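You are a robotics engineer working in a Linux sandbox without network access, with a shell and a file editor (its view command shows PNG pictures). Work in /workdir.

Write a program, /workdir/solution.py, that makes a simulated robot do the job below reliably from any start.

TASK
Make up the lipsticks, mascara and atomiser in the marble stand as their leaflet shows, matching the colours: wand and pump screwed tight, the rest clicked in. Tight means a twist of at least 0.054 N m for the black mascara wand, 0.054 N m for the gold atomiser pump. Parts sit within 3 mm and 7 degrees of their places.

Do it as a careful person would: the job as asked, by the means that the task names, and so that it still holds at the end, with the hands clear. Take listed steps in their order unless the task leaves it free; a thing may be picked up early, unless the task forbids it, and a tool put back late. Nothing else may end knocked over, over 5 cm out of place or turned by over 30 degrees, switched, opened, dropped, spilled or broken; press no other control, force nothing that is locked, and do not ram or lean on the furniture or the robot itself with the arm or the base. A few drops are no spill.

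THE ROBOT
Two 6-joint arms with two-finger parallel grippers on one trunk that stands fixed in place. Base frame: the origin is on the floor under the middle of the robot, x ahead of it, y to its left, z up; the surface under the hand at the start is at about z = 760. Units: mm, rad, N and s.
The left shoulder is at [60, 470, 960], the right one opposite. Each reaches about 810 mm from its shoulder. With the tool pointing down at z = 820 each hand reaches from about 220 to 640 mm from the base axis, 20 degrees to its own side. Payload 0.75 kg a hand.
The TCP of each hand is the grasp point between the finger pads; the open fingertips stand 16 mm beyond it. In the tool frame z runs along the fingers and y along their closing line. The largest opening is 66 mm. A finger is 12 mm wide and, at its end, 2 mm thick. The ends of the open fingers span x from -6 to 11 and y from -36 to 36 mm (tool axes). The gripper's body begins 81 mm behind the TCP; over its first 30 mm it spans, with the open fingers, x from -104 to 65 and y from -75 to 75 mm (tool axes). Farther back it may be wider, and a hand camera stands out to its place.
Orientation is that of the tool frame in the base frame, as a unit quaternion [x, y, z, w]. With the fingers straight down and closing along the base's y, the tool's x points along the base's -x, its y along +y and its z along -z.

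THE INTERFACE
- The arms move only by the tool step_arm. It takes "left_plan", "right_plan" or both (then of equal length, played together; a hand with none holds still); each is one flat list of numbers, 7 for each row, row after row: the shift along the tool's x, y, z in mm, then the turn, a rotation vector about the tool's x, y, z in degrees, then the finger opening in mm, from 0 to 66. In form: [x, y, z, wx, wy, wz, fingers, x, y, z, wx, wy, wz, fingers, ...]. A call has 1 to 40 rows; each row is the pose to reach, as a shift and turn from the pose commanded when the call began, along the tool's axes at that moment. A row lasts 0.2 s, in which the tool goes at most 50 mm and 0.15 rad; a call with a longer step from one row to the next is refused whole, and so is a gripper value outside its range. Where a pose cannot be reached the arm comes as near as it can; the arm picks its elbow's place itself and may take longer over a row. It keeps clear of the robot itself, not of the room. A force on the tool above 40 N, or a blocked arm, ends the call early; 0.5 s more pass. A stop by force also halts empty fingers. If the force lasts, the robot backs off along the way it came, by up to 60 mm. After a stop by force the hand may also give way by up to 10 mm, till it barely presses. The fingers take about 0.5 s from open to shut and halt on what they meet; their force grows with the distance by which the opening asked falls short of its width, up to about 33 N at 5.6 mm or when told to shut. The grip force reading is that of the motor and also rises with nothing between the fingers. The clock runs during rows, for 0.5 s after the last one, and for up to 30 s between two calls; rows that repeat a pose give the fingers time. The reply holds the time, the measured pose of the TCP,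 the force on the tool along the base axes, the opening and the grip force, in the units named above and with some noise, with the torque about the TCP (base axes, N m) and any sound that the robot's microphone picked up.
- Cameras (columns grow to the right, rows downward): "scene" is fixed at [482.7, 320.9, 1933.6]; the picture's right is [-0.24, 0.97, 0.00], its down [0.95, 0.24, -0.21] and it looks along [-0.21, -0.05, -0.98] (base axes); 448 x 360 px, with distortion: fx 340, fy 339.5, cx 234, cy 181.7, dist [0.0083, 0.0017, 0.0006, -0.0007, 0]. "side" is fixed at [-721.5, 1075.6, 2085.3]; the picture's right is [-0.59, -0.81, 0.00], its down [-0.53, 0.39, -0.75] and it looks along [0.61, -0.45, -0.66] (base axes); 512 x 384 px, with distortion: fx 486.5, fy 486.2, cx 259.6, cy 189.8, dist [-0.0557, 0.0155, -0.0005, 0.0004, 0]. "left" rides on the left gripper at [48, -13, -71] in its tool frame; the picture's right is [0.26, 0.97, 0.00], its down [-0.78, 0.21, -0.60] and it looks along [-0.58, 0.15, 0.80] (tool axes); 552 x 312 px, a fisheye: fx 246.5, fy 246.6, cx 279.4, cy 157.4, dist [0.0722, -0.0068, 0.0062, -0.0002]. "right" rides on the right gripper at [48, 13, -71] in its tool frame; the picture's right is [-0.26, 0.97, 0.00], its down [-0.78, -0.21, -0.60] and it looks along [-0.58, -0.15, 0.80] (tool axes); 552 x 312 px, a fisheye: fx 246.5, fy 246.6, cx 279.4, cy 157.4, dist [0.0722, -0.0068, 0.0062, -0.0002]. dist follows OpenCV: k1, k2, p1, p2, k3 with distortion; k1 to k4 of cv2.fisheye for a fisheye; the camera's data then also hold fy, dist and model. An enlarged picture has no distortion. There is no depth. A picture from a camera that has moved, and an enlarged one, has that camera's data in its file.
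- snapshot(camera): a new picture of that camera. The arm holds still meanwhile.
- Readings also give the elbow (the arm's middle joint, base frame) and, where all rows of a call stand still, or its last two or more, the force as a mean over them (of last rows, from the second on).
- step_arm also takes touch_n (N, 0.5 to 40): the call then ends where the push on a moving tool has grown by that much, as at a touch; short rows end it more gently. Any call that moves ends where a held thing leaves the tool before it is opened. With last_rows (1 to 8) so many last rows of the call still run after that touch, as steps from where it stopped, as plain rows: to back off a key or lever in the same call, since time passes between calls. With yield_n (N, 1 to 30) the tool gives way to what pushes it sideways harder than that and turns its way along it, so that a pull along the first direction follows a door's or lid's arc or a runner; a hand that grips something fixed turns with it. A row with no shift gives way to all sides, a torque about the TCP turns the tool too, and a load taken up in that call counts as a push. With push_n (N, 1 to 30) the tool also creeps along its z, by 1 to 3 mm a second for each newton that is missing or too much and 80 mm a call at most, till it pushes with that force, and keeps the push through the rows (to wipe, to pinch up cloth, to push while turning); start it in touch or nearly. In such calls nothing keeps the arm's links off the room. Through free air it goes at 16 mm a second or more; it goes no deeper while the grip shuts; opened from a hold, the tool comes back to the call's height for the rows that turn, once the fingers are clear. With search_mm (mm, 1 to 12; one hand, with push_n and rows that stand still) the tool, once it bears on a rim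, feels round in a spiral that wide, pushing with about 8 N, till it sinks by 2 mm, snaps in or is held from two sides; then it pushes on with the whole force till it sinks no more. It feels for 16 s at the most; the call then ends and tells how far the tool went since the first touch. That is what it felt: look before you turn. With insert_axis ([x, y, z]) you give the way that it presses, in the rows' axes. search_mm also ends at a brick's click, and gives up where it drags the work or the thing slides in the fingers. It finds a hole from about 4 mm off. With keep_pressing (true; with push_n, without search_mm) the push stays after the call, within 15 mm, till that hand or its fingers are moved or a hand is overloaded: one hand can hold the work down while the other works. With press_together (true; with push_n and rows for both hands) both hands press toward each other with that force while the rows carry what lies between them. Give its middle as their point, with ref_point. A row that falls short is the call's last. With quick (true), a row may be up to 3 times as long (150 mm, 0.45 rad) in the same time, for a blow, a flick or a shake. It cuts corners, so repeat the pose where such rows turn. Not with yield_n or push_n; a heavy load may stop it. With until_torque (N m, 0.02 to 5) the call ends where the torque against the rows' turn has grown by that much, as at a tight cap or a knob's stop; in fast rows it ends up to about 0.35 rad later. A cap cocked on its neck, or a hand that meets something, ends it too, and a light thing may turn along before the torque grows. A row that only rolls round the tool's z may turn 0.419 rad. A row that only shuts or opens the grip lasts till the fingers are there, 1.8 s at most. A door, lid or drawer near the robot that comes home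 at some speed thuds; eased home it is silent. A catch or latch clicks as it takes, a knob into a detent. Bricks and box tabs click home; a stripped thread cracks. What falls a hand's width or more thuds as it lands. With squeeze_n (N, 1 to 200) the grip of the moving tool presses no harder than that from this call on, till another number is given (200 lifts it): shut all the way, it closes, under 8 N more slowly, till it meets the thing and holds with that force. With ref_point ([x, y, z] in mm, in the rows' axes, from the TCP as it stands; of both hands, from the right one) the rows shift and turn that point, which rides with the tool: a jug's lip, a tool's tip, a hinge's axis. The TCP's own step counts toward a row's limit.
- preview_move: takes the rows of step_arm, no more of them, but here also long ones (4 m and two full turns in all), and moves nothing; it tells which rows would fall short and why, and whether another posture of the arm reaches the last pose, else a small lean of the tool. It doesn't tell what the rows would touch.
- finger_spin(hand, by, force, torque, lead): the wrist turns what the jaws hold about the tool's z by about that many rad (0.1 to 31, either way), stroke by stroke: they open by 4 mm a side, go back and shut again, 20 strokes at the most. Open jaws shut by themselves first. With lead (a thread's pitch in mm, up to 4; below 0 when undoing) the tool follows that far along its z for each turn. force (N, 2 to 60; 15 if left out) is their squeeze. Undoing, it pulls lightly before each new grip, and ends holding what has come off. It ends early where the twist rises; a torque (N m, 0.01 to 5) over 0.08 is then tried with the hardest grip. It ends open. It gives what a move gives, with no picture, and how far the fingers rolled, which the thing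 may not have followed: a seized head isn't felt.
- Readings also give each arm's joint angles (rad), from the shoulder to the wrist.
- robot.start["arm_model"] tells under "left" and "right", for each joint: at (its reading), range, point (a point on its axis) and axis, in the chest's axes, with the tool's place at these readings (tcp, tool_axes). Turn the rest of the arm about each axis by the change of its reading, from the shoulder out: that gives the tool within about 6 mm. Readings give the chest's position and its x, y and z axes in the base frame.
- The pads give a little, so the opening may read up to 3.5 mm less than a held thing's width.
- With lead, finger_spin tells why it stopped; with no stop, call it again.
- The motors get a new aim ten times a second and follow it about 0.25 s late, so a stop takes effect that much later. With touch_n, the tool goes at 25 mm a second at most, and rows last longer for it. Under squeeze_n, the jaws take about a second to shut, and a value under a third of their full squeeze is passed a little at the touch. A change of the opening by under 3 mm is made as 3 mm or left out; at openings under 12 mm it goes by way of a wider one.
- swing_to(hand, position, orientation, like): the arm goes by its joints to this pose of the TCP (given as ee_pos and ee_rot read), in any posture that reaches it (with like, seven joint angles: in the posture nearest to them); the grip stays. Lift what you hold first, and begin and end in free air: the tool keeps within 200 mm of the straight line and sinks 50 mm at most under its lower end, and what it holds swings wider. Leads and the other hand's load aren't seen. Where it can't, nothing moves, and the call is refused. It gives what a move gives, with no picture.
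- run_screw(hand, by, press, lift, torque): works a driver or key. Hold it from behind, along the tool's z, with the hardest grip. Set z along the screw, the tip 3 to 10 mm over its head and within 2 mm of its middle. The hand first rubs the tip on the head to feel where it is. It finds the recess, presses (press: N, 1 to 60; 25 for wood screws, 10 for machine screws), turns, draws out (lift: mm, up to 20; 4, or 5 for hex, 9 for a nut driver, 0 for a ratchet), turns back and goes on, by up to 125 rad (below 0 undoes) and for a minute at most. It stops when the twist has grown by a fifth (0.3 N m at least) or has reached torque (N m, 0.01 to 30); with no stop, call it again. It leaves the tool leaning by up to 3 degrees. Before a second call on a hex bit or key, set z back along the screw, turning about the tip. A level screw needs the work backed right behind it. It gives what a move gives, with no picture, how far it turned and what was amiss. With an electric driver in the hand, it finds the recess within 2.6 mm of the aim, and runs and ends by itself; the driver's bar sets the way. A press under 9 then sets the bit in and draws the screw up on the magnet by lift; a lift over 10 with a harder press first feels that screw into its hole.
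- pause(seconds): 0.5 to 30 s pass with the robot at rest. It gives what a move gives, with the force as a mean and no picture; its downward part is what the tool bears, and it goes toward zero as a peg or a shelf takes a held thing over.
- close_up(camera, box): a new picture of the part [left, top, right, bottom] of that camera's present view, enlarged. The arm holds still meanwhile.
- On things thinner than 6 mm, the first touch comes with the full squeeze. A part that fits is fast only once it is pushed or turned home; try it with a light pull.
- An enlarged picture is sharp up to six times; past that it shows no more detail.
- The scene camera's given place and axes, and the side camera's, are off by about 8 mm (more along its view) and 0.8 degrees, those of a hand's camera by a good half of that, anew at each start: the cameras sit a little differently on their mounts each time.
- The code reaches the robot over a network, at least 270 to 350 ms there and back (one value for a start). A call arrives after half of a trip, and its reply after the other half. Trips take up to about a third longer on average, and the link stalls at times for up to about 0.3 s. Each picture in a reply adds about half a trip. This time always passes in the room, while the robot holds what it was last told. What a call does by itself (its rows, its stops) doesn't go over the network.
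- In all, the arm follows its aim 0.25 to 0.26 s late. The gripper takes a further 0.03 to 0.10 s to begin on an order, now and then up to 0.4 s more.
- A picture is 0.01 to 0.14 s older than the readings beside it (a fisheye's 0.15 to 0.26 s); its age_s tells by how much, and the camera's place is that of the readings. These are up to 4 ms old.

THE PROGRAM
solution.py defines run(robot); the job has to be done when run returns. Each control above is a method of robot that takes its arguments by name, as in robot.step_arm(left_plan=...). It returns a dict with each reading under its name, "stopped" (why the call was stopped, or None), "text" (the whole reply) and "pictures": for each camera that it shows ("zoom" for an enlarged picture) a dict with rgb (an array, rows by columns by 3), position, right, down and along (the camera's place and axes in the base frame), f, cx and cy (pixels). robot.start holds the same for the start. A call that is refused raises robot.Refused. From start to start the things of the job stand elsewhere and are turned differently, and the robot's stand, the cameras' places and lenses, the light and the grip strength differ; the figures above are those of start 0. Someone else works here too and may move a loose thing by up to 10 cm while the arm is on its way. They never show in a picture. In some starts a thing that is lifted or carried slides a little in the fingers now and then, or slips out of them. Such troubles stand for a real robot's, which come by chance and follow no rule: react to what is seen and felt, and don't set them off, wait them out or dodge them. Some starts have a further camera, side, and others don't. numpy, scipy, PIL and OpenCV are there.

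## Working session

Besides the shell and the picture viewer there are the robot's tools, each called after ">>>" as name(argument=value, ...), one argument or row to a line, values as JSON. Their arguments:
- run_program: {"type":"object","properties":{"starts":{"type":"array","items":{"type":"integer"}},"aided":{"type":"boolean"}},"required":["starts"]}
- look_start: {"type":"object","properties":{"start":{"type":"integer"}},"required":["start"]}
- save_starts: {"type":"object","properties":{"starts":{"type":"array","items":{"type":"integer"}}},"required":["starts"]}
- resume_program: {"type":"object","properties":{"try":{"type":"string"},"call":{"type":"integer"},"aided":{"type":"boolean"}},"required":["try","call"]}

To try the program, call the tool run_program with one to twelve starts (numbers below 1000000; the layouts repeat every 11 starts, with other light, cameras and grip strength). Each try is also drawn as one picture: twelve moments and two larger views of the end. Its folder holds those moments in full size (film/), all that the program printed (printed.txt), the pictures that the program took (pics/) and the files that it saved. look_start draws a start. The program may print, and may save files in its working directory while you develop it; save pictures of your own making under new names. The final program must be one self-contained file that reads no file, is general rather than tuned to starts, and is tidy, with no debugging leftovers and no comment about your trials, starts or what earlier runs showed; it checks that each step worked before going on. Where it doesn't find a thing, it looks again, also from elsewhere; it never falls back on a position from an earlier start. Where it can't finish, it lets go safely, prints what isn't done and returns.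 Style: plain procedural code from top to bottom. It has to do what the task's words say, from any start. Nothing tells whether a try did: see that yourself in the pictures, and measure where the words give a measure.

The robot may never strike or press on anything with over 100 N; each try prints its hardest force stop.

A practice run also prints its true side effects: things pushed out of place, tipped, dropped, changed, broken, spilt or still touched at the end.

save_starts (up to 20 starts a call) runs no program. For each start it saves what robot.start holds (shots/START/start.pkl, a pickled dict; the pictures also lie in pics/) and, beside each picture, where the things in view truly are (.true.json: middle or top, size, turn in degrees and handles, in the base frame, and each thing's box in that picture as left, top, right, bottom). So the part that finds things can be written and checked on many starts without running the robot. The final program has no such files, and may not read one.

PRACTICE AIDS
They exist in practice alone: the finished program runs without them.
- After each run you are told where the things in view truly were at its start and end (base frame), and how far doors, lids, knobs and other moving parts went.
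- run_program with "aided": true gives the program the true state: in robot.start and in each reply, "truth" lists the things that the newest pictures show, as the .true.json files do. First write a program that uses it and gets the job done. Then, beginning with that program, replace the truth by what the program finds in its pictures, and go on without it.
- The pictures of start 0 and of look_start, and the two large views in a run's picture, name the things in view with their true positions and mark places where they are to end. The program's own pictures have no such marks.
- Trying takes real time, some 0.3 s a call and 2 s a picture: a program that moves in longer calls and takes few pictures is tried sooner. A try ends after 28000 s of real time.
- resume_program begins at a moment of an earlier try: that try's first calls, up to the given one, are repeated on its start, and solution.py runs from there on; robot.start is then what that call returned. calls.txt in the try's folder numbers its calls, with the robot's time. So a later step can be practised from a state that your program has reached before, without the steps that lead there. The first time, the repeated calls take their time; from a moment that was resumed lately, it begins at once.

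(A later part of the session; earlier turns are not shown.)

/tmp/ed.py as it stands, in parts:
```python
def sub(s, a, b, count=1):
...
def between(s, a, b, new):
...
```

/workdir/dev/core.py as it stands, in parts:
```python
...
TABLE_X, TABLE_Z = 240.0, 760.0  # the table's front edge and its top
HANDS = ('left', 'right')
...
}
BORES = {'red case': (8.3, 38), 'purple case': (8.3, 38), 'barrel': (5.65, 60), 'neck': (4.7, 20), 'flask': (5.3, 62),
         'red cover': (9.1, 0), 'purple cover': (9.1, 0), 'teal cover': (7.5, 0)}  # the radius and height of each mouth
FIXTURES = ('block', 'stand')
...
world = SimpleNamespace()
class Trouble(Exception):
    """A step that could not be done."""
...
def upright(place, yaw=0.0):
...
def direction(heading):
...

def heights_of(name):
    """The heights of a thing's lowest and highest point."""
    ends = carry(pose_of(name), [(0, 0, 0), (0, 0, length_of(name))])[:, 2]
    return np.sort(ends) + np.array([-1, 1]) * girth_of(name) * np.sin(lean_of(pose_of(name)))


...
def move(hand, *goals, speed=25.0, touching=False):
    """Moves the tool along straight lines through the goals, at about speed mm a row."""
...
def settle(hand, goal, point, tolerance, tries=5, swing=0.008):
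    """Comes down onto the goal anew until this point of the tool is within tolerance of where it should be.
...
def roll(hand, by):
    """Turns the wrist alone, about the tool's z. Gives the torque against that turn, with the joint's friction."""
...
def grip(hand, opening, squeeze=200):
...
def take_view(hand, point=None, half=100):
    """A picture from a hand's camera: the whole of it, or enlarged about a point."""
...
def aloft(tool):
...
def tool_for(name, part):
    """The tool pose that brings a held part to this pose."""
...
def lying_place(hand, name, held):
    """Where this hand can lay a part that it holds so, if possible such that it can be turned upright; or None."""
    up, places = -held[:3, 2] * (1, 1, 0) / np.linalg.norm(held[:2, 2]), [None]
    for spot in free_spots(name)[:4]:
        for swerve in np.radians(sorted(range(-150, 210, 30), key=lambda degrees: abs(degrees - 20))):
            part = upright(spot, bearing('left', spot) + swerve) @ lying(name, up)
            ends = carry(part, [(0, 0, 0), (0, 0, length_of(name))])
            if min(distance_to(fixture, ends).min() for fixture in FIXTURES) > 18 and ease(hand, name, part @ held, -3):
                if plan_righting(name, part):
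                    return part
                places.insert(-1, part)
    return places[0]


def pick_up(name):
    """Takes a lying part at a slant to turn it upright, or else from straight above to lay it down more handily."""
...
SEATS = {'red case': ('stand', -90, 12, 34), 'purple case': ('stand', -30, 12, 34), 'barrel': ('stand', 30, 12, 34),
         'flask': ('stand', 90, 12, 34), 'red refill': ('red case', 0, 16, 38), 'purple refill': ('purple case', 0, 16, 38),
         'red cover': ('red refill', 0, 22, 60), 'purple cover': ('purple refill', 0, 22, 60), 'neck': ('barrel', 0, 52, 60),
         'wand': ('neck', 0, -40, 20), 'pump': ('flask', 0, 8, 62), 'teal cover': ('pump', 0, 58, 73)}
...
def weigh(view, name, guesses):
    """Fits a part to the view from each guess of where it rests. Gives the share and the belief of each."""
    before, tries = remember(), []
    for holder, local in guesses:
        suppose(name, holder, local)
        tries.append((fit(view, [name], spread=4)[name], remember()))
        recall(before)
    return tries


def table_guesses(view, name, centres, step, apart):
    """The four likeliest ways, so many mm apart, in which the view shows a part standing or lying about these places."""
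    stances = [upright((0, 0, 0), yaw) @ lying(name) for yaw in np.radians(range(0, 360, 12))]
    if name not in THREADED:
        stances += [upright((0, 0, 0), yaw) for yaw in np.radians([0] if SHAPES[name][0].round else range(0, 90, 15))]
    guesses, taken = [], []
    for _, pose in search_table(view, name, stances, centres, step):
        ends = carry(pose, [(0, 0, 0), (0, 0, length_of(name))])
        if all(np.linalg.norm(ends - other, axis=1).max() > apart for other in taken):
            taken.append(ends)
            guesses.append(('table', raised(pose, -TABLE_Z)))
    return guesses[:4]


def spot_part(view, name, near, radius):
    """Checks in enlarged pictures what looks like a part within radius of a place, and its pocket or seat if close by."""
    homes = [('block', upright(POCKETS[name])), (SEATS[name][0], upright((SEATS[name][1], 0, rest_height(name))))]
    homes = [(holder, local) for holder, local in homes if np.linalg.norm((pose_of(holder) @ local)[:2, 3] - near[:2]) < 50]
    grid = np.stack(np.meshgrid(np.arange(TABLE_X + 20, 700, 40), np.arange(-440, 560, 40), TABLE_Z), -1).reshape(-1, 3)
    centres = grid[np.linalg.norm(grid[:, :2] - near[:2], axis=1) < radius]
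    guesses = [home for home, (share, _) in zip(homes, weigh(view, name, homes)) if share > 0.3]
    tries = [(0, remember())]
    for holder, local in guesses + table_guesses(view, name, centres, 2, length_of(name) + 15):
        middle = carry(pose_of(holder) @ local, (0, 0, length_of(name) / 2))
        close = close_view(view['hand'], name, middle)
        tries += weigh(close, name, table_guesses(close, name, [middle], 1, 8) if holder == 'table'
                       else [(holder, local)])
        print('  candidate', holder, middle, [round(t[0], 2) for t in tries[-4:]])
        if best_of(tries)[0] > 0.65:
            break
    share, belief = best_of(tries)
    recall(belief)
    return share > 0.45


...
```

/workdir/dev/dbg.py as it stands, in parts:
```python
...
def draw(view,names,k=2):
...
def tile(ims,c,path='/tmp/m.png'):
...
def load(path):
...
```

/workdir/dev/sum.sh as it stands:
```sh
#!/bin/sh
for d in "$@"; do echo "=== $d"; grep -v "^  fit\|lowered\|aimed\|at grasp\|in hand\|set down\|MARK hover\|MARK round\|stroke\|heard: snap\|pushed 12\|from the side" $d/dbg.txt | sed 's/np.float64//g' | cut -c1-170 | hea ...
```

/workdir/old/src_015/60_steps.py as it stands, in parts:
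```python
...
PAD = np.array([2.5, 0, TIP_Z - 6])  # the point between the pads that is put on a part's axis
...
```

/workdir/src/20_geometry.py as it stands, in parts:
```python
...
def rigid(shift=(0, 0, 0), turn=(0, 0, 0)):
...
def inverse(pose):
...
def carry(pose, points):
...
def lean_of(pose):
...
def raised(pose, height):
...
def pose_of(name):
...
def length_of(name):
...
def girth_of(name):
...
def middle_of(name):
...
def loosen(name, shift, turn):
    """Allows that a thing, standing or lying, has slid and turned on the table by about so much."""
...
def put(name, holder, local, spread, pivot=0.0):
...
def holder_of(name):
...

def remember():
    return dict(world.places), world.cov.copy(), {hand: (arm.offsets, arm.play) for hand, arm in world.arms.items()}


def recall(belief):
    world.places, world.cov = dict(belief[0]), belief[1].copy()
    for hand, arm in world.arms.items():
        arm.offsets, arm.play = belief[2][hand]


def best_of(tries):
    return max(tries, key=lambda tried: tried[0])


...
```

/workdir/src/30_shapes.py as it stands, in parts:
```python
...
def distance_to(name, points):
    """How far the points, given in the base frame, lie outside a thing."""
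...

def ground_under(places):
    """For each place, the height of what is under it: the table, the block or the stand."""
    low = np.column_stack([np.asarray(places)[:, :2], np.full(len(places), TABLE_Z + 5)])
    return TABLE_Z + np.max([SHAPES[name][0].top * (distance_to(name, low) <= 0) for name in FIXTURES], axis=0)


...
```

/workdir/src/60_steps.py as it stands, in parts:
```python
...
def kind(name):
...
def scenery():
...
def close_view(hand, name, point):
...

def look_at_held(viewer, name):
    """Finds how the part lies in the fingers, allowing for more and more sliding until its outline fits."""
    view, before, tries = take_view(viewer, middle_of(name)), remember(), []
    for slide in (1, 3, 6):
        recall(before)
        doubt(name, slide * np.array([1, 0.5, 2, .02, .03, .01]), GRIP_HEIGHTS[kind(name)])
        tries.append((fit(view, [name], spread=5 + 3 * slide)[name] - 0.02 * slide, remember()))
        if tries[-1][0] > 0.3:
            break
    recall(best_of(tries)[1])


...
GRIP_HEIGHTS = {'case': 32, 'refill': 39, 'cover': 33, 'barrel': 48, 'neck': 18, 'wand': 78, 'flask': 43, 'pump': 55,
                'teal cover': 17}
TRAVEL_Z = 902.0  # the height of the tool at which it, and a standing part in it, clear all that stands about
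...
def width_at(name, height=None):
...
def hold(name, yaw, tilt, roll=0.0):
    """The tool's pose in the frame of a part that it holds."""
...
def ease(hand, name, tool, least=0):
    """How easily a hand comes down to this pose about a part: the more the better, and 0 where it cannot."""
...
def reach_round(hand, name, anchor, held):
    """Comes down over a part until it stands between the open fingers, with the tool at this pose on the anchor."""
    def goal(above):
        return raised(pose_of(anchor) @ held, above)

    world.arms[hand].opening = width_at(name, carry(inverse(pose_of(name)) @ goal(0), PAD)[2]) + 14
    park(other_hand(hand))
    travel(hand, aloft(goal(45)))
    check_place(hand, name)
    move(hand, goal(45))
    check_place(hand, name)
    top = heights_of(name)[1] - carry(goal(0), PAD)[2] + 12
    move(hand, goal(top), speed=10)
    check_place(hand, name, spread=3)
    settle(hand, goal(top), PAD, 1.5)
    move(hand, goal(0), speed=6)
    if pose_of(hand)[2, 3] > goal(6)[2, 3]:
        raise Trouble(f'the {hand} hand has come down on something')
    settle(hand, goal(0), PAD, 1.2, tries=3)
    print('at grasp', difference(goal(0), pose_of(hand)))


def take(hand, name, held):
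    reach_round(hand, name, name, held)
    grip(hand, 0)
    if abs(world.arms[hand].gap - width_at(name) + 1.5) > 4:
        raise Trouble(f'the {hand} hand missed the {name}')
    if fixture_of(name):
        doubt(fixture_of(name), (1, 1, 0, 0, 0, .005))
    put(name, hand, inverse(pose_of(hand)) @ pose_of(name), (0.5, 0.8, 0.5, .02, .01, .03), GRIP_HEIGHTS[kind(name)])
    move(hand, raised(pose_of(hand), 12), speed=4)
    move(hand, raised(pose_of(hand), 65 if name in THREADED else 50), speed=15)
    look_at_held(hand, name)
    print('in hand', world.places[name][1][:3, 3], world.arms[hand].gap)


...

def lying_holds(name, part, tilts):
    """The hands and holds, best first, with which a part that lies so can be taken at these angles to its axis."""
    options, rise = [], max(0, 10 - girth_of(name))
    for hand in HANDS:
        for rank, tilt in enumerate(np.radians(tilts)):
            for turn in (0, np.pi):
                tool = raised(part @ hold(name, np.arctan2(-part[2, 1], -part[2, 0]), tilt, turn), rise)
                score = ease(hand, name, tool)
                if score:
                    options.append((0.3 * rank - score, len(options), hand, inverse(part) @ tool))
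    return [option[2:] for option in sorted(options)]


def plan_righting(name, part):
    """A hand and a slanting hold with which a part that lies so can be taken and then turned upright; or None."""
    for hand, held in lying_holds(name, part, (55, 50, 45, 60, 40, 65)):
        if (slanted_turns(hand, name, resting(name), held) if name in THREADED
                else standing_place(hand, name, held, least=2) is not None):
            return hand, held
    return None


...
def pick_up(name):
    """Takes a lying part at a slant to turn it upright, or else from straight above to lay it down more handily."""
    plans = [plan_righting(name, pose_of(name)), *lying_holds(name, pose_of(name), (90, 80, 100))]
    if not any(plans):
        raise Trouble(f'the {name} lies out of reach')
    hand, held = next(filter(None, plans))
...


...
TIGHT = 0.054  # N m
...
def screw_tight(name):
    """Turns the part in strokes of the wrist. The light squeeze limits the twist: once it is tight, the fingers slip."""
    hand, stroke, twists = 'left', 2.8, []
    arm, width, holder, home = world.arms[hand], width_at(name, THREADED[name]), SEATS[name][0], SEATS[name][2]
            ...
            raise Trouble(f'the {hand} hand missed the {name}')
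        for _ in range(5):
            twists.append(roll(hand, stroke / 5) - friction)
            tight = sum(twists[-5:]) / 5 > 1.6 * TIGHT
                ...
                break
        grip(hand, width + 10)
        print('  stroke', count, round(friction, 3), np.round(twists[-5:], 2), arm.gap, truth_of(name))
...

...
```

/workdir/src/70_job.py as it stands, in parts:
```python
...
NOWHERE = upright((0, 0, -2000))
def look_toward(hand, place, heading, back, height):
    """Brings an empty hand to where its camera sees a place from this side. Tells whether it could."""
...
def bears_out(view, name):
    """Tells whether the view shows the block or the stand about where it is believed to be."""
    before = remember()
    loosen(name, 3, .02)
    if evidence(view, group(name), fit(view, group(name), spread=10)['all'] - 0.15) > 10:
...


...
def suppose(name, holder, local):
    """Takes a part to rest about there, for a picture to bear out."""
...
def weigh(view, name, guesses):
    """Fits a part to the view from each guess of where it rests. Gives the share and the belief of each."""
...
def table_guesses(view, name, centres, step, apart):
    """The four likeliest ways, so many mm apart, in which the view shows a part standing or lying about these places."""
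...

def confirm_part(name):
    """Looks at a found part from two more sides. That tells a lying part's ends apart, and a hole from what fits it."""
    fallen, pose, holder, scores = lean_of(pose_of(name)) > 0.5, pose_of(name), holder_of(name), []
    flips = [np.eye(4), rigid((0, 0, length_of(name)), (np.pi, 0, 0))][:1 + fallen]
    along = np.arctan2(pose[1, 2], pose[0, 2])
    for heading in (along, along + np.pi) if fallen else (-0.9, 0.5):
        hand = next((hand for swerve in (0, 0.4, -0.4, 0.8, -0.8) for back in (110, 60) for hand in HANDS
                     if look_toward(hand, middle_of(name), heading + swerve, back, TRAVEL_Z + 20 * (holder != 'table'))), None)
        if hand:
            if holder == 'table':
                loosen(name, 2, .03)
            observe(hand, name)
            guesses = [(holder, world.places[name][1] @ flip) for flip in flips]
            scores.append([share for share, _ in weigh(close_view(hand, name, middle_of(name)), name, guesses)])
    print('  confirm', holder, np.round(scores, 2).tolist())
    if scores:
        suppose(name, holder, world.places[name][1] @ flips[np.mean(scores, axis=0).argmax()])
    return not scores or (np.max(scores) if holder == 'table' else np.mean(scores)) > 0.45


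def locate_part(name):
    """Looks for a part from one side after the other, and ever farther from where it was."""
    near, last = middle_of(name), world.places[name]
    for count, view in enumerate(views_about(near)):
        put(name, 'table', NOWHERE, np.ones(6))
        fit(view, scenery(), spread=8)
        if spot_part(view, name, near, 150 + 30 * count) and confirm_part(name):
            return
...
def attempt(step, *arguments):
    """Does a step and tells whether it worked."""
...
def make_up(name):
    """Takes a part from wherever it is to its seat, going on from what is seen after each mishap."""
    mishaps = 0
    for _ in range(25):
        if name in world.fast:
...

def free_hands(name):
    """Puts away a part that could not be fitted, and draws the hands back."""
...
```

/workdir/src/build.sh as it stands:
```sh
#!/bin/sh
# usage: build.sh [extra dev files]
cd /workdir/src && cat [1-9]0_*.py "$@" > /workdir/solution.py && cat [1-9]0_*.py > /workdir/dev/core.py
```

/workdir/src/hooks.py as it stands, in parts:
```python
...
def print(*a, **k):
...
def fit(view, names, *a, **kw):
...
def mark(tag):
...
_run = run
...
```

```bash
cd /workdir/src; python3 - <<'E'
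exec(open('/tmp/ed.py').read())
s=open('20_geometry.py').read()
s=between(s,'def remember():','def best_of','''def remember():
    joints = {hand: (arm.angles, arm.offsets, arm.play, arm.gap) for hand, arm in world.arms.items()}
    return dict(world.places), world.cov.copy(), joints


def recall(belief):
    world.places, world.cov = dict(belief[0]), belief[1].copy()
    for hand, arm in world.arms.items():
        arm.angles, arm.offsets, arm.play, arm.gap = belief[2][hand]


''')
open('20_geometry.py','w').write(s)

s=open('60_steps.py').read()
s=between(s,'''        before = remember()
        loosen(name, spread / 2, .05)''','def look_at_held','''        before, middle = remember(), middle_of(name)
        loosen(name, spread / 2, .05)
        if fit(view, [name], 2.5 * spread)[name] < 0.5:
            close, tries = close_view(hand, name, middle), [(0.36, before)]
            for belief in (remember(), before):
                recall(belief)
                loosen(name, 1.5, .03)
                tries.append((fit(close, [name], spread=4)[name], remember()))
            recall(best_of(tries)[1])
            if best_of(tries) is tries[0]:
                raise Trouble(f'the {name} is not where it was')


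''')
s=sub(s,'''    if pose_of(hand)[2, 3] > goal(6)[2, 3]:
        raise Trouble(f'the {hand} hand has come down on something')
    settle(hand, goal(0), PAD, 1.2, tries=3)
''','''    if pose_of(hand)[2, 3] < goal(6)[2, 3]:
        settle(hand, goal(0), PAD, 1.2, tries=3)
    if pose_of(hand)[2, 3] > goal(6)[2, 3]:
        raise Trouble(f'the {hand} hand has come down on something')
''')
s=sub(s,"width_at(name) + 1.5) > 4:","width_at(name) + 1.5) > 2.5:")
s=between(s,'def lying_holds(','def plan_righting','''def lying_holds(name, part, tilts, lower_by=0):
    """The hands and holds, best first, with which a part that lies so can be taken at these angles to its axis."""
    options, rise, yaw = [], max(0, 10 - girth_of(name)), np.arctan2(-part[2, 1], -part[2, 0])
    for hand in HANDS:
        for rank, tilt in enumerate(np.radians(tilts)):
            for turn in (0, np.pi):
                tool = raised(part @ raised(hold(name, yaw, tilt, turn), -lower_by), rise)
                score = ease(hand, name, tool)
                if score:
                    options.append((0.3 * rank - score, len(options), hand, inverse(part) @ tool))
    return [option[2:] for option in sorted(options)]


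''')
s=sub(s,'''    plans = [plan_righting(name, pose_of(name)), *lying_holds(name, pose_of(name), (90, 80, 100))]
''','''    plans, height = [plan_righting(name, pose_of(name))], GRIP_HEIGHTS[kind(name)]
    for lower_by in range(0, height - 4, 8):
        if not any(plans) and width_at(name, height - lower_by) == width_at(name):
            plans += lying_holds(name, pose_of(name), (90, 80, 100, 70, 110), lower_by)
''')
s=between(s,'''        for _ in range(5):
            twists.append(roll''','''        grip(hand, width + 10)''','''        for _ in range(12):  # slipping fingers tend to roll off, so they turn but little once the twist has risen
            twists.append(roll(hand, 0.1 if twists[-1] > 1.3 * TIGHT else stroke / 5) - friction)
            tight = sum(twists[-4:]) / 4 > 1.7 * TIGHT
            if tight or arm.gap < width - 2.6 or arm.angles[5] < 0.2 - stroke / 2:
                break
''')
s=sub(s,"hand, stroke, twists = 'left', 2.8, []","hand, stroke, twists = 'left', 2.8, [0]")
open('60_steps.py','w').write(s)

s=open('70_job.py').read()
s=between(s,'def confirm_part(','def locate_part(','''def confirm_part(name):
    """Looks at a found part from two more sides, and takes it to rest in the way that suits both pictures best."""
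    pose, middle, guesses, sightings = pose_of(name), middle_of(name), [world.places[name]], []
    fallen, on_table, along = lean_of(pose) > 0.5, holder_of(name) == 'table', np.arctan2(pose[1, 2], pose[0, 2])
    centres = carry(pose, np.linspace((0, 0, 0), (0, 0, length_of(name)), 1 + 2 * fallen))
    for heading in (along, along + np.pi) if fallen else (-0.9, 0.5):
        hand = next((hand for swerve in (0, 0.4, -0.4, 0.8, -0.8) for back in (110, 60) for hand in HANDS
                     if look_toward(hand, middle, heading + swerve, back, TRAVEL_Z + 20 * (not on_table))), None)
        if hand:
            put(name, 'table', NOWHERE, np.ones(6))
            fit(take_view(hand), scenery(), spread=6)
            sightings.append((close_view(hand, name, middle), remember()))
            guesses += table_guesses(sightings[-1][0], name, centres, 1, 8) if on_table else []
    flip, tries = rigid((0, 0, length_of(name)), (np.pi, 0, 0)), []
    guesses += [(holder, local @ flip) for holder, local in guesses if lean_of(local) > 0.5]
    for close, belief in sightings:
        recall(belief)
        tries.append(weigh(close, name, guesses))
    if not tries:
        return True
    shares = np.mean([[share for share, _ in row] for row in tries], axis=0)
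    recall(tries[-1][shares.argmax()][1])
    print('  confirm', holder_of(name), shares.argmax(), shares.round(2), [round(row[shares.argmax()][0], 2) for row in tries])
    return shares.max() > 0.45


''')
s=between(s,'''    mishaps = 0
''','def free_hands','''    mishaps = []
    for _ in range(25):
        if name in world.fast:
            return
        if not attempt(advance, name):
            mishaps.append(holder_of(name))
            mark(f'mishap {name}')
            if len(mishaps) > 7 or not any(attempt(regroup, name, len(mishaps) > 1) for _ in range(2)):
                return
            if holder_of(name) in HANDS and mishaps[-3:].count(holder_of(name)) == 2:  # a fresh grip may help
                attempt(put_on_table, holder_of(name), name)


''')
open('70_job.py','w').write(s)
E
./build.sh hooks.py x3.py x4.py; cd ../dev; grep -n "z[12]\.[1-9].* flask(1)" ../runs/037_start49/dbg.txt | sed -n '3,200p' | awk '{print $3,$4}' | sort -u -k2,2 | head -12 | paste -s
cat > t25.py <<'E'
from dbg import *
ims=[]
for f in sys.argv[2:]:
    view,names,a,kw,truth=load(f); name=sys.argv[1]; world.fast=set()
    T=[(t['centre'],t['tilt']) for n,t in truth.items() if all(w in n for w in name.split())][0]
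    near=middle_of(name); put(name,'table',NOWHERE,np.ones(6))
    t=time.time(); g=table_guesses(view,name,[near],1,8); t=time.time()-t
    g+=[(h,l@rigid((0,0,length_of(name)),(np.pi,0,0))) for h,l in g if lean_of(l)>.5]
    b=remember(); out=[]
    for h,l in g:
        recall(b); suppose(name,h,l); s0=fit(view,[name],spread=4)[name]
        recall(b); put(name,h,raised(l,5),(4,2,2,.15,.2,.3),length_of(name)/2); s1=fit(view,[name],spread=12)[name]
        out.append((s1,s0,remember(),middle_of(name).round(),np.degrees(lean_of(pose_of(name))).round()))
    o=best_of(out); print(f,round(t,1),T,'flat',round(max(x[1] for x in out),2),'loose',round(o[0],2),o[3],o[4]); recall(o[2]); ims.append(cv2.resize(draw(view,[name],1),(380,380)))
tile(ims,4)
E
```

```text
123 #245	131 #263	135 #264	156 #286	160 #287	164 #288	179 #302	187 #304	192 #309	196 #310	200 #311	209 #317
```

```bash
cd /workdir/dev; python3 t25.py flask 037_start49/fits/{131,156,179,187,192,209}.pkl 037_start48/fits/{122,139}.pkl | sed 's/np.float64//g'
```

```text
037_start49/fits/131.pkl 0.3 ([359.0, 14.0, 783.0], 71) flat 0.44 loose 0.8 [358.  12. 781.] 74.0
037_start49/fits/156.pkl 0.2 ([359.0, 14.0, 783.0], 71) flat 0.32 loose 0.34 [ 396. -109.  790.] 99.0
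037_start49/fits/179.pkl 0.2 ([359.0, 14.0, 783.0], 71) flat 0.32 loose 0.3 [ 391. -139.  792.] 81.0
037_start49/fits/187.pkl 0.2 ([359.0, 14.0, 783.0], 71) flat 0.3 loose 0.35 [ 426. -145.  792.] 109.0
037_start49/fits/192.pkl 0.4 ([359.0, 14.0, 783.0], 71) flat 0.41 loose 0.66 [357.  14. 783.] 76.0
037_start49/fits/209.pkl 0.3 ([359.0, 14.0, 783.0], 71) flat 0.42 loose 0.59 [358.  13. 781.] 83.0
037_start48/fits/122.pkl 0.4 ([353.0, 31.0, 784.0], 73) flat 0.4 loose 0.56 [361.  26. 774.] 72.0
037_start48/fits/139.pkl 0.4 ([353.0, 31.0, 784.0], 73) flat 0.58 loose 0.57 [359.  34. 777.] 90.0
```

View /tmp/m.png

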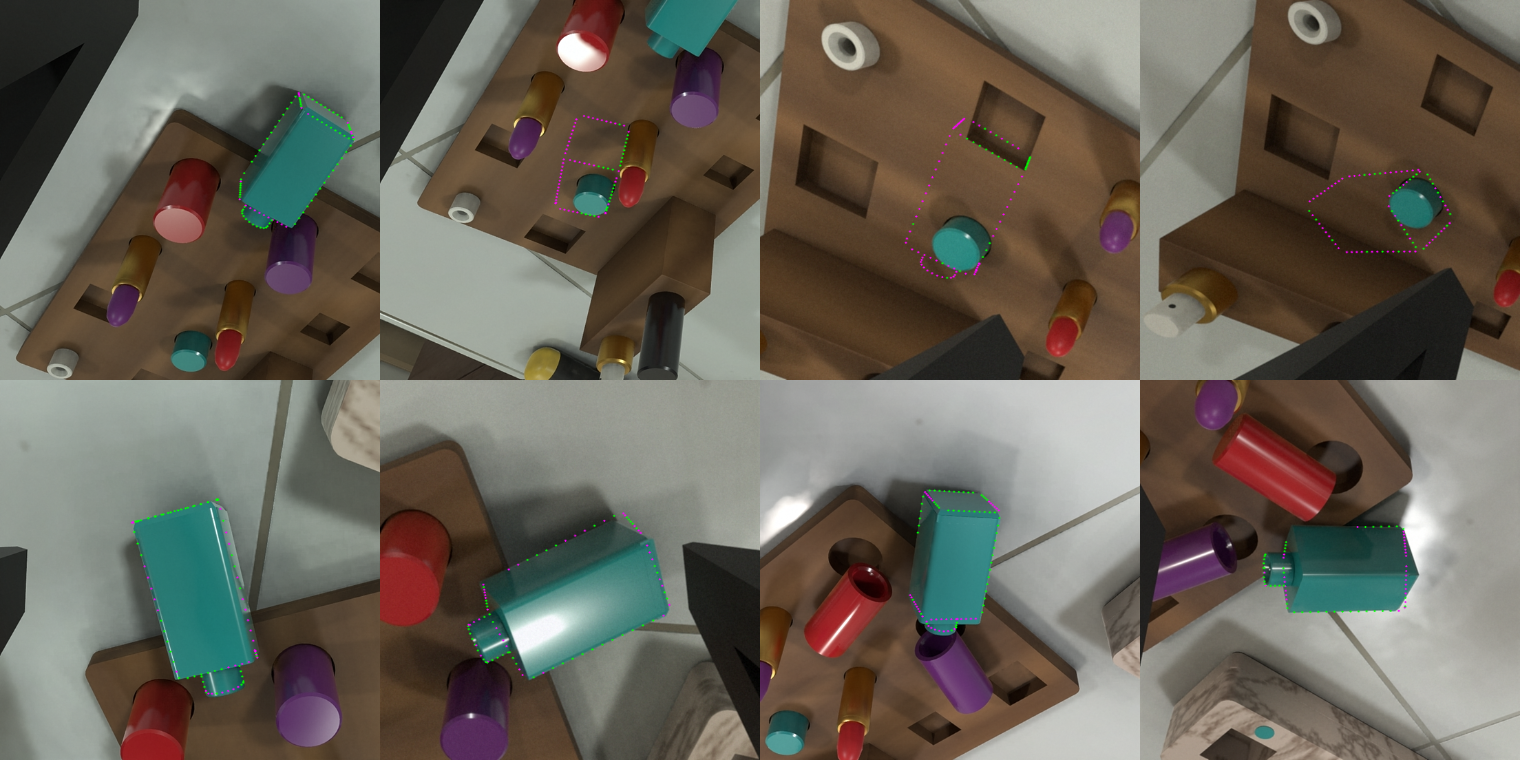

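```bash
cd /workdir/src; python3 - <<'E'
exec(open('/tmp/ed.py').read())
s=open('70_job.py').read()
s=sub(s,'''        tries.append((fit(view, [name], spread=4)[name], remember()))
        recall(before)
    return tries
''','''        near_fixture = room_about(name, pose_of(name)) < girth_of(name) + 6
        ways = [(fit(view, [name], spread=4)[name], remember())]
        if lean_of(local) > 0.5 and near_fixture:  # it may be propped up on an edge
            recall(before)
            put(name, holder, raised(local, 5), (4, 2, 2, .15, .2, .3), length_of(name) / 2)
            ways.append((fit(view, [name], spread=12)[name] - 0.1, remember()))
        tries.append(best_of(ways))
        recall(before)
    return tries
''')
s=sub(s,"        ends = carry(pose, [(0, 0, 0), (0, 0, length_of(name))])\n","        ends = ends_of(name, pose)\n")
s=sub(s,"    centres = carry(pose, np.linspace((0, 0, 0), (0, 0, length_of(name)), 1 + 2 * fallen))\n","    centres = np.linspace(*ends_of(name, pose), 1 + 2 * fallen)\n")
s=sub(s,"    return share > 0.45\n","    return share > 0.42\n")
open('70_job.py','w').write(s)
s=open('20_geometry.py').read()
s=sub(s,'''def heights_of(name):''','''def ends_of(name, pose):
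    return carry(pose, [(0, 0, 0), (0, 0, length_of(name))])


def heights_of(name):''')
s=sub(s,'''    ends = carry(pose_of(name), [(0, 0, 0), (0, 0, length_of(name))])[:, 2]
    return np.sort(ends) + np.array([-1, 1]) * girth_of(name) * np.sin(lean_of(pose_of(name)))''','''    pose = pose_of(name)
    return np.sort(ends_of(name, pose)[:, 2]) + np.array([-1, 1]) * girth_of(name) * np.sin(lean_of(pose))''')
open('20_geometry.py','w').write(s)
s=open('30_shapes.py').read()
s=sub(s,'''def ground_under(''','''def room_about(name, pose):
    """How far the axis of a part in this pose is from the block and the stand."""
    return min(distance_to(fixture, np.linspace(*ends_of(name, pose), 5)).min() for fixture in FIXTURES)


def ground_under(''')
open('30_shapes.py','w').write(s)
s=open('60_steps.py').read()
s=sub(s,'''            ends = carry(part, [(0, 0, 0), (0, 0, length_of(name))])
            if min(distance_to(fixture, ends).min() for fixture in FIXTURES) > 18 and ease''','''            if room_about(name, part) > 18 and ease''')
open('60_steps.py','w').write(s)
E
cat > x5.py <<'E'
def experiment(robot):
    global deliver, reach_round, lower
    n=int(os.getcwd().split('start')[-1]); rng=np.random.default_rng(n)
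    order=['red case','barrel','flask','red refill','purple cover','neck','teal cover']
    topple={order[n%7],order[(n+3)%7]}; moved={order[(n+1)%7],order[(n+5)%7]}; stuck=[['wand','purple refill','pump','red cover',''][n%5]]*2; print('TOPPLE',topple,moved,stuck)
    _deliver,_reach,_lower=deliver,reach_round,lower
    def deliver(hand,name):
        if name not in topple or hand!='left': return _deliver(hand,name)
        topple.remove(name); home=upright((*middle_of(name)[:2],TABLE_Z)); close=n==42 or rng.random()<.5
        for trial in range(900):
            spot=home[:3,3]+np.r_[rng.uniform(-80,80,2),0]; tilt=np.radians(60-trial//100*3)
            pose=rigid(spot,direction(rng.uniform(0,6.3))*tilt)@upright((0,0,0),rng.uniform(0,6.3))@rigid((0,0,-length_of(name)/2))
            pose=raised(pose,3+trial//60+length_of(name)/2*np.cos(tilt)+girth_of(name)*1.2*np.sin(tilt))
            room=min(distance_to(f,(spot+(0,0,5))[None]).min() for f in FIXTURES)
            if spot[0]>275 and room_about(name,pose)>girth_of(name)*1.3+2 and (room<12+length_of(name)/2 if close and trial<500 else room>12+length_of(name)/2) and ease(hand,name,tool_for(name,pose),1): break
        else: print('NO TOPPLE'); return _deliver(hand,name)
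        move(hand,aloft(pose_of(hand)),aloft(tool_for(name,pose)),tool_for(name,pose))
        put(name,'table',raised(home,-TABLE_Z),np.ones(6)*.01); grip(hand,width_at(name)+14); move(hand,raised(pose_of(hand),60),speed=10); print('TOPPLED',name,spot,trial,close)
    def shift(name):
        h,local=world.places[name]
        for _ in range(200):
            d=direction(rng.uniform(0,6.3))*rng.uniform(10,100); p=local[:3,3]
            world.places[name]=(h,upright(p+d,rng.uniform(-.3,.3))@rigid(-p)@local); q=pose_of(name)
            if 260<q[0,3]<400 and room_about(name,q)>35: print('  EVENT shift',name,d); return
        world.places[name]=(h,local)
    def reach_round(hand,name,anchor,held):
        if holder_of(name)=='table' and name in moved: moved.remove(name); shift(name)
        _reach(hand,name,anchor,held)
    def lower(hand,name,yaw,look):
        if name in stuck: stuck.remove(name); raise Trouble('EVENT stuck '+name)
        _lower(hand,name,yaw,look)
    _run(robot)
    builtins.print('not done:', [name for name in SEATS if name not in world.fast])
E
./build.sh hooks.py x5.py; python3 -m pyflakes ../solution.py 2>/dev/null | head; cd ../dev; cat > t26.py <<'E'
from dbg import *
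import core
view,names,a,kw,truth=load('037_start49/fits/131.pkl'); name='flask'; world.fast=set()
near=middle_of(name); put(name,'table',NOWHERE,np.ones(6))
g=table_guesses(view,name,[near],1,8); tr=weigh(view,name,g); print([t[0] for t in tr]); recall(best_of(tr)[1]); print(middle_of(name),np.degrees(lean_of(pose_of(name))))
core.take=lambda h,n,held: print('take',h,held[:3,3].round(),np.degrees(np.arccos(-held[2,2]))); core.park=lambda h:None
try: pick_up(name)
except Trouble as e: print(e)
n=[l for l in open('/workdir/runs/037_start42/dbg.txt') if 'MARK mishap red case' in l][1].split()[-1]
_,s=pickle.load(open(f'/workdir/runs/037_start42/state_{n}.pkl','rb')); vars(world).update(pickle.loads(s)); print(middle_of('red case'))
try: pick_up('red case')
except Trouble as e: print(e)
E
python3 t26.py
```

```text
[np.float64(0.4233644859813084), np.float64(0.2441860465116279), np.float64(0.43271028037383175), np.float64(0.703921568627451)]
[357.68  12.12 781.36] 74.42611212443911
pick up flask left 90.0 -1.0
take left [-9.  0. 46.] 90.00000000000001
[358.84  58.99 771.98]
pick up red case right 110.0 0.94
take right [-8.  0. 11.] 110.0
```

```bash
cd /workdir; ls; ls src runs | head -80; wc -l src/*.py; cat src/build.sh
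```

```text
dev
logs
old
pics
runs
shots
solution.py
src
start0
runs:
002_start1
003_start5
004_start1
005_start1
005_start2
006_start1
006_start2
006_start3
007_start1
007_start4
008_start0
009_start0
010_start0
011_start0
012_start0
013_start0
014_start0
014_start1
014_start2
015_start0
015_start1
015_start2
016_start2
017_start2
018_start2
019_start3
019_start4
019_start5
019_start6
020_start2
021_start2
022_start2
023_start2
024_start2
025_start2
026_start2
027_start2
028_start2
029_start6
029_start7
030_start7
031_start8
031_start9
032_start9
033_start10
033_start12
033_start14
033_start8
034_start10
035_start22
035_start23
035_start24
035_start25
035_start26
035_start27
035_start28
035_start29
035_start30
035_start31
035_start32
036_start33
036_start34
036_start35
036_start36
036_start37
036_start38
036_start39
036_start40
036_start41
036_start42
036_start43
037_start39
037_start42
037_start44
037_start45
037_start46
037_start47
037_start48
037_start49
   79 src/10_head.py
  188 src/20_geometry.py
  139 src/30_shapes.py
  309 src/40_vision.py
  196 src/50_motion.py
  578 src/60_steps.py
  239 src/70_job.py
   68 src/hooks.py
    3 src/x1.py
   15 src/x2.py
   19 src/x3.py
   38 src/x4.py
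   33 src/x5.py
 1904 total
#!/bin/sh
# usage: build.sh [extra dev files]
cd /workdir/src && cat [1-9]0_*.py "$@" > /workdir/solution.py && cat [1-9]0_*.py > /workdir/dev/core.py
```

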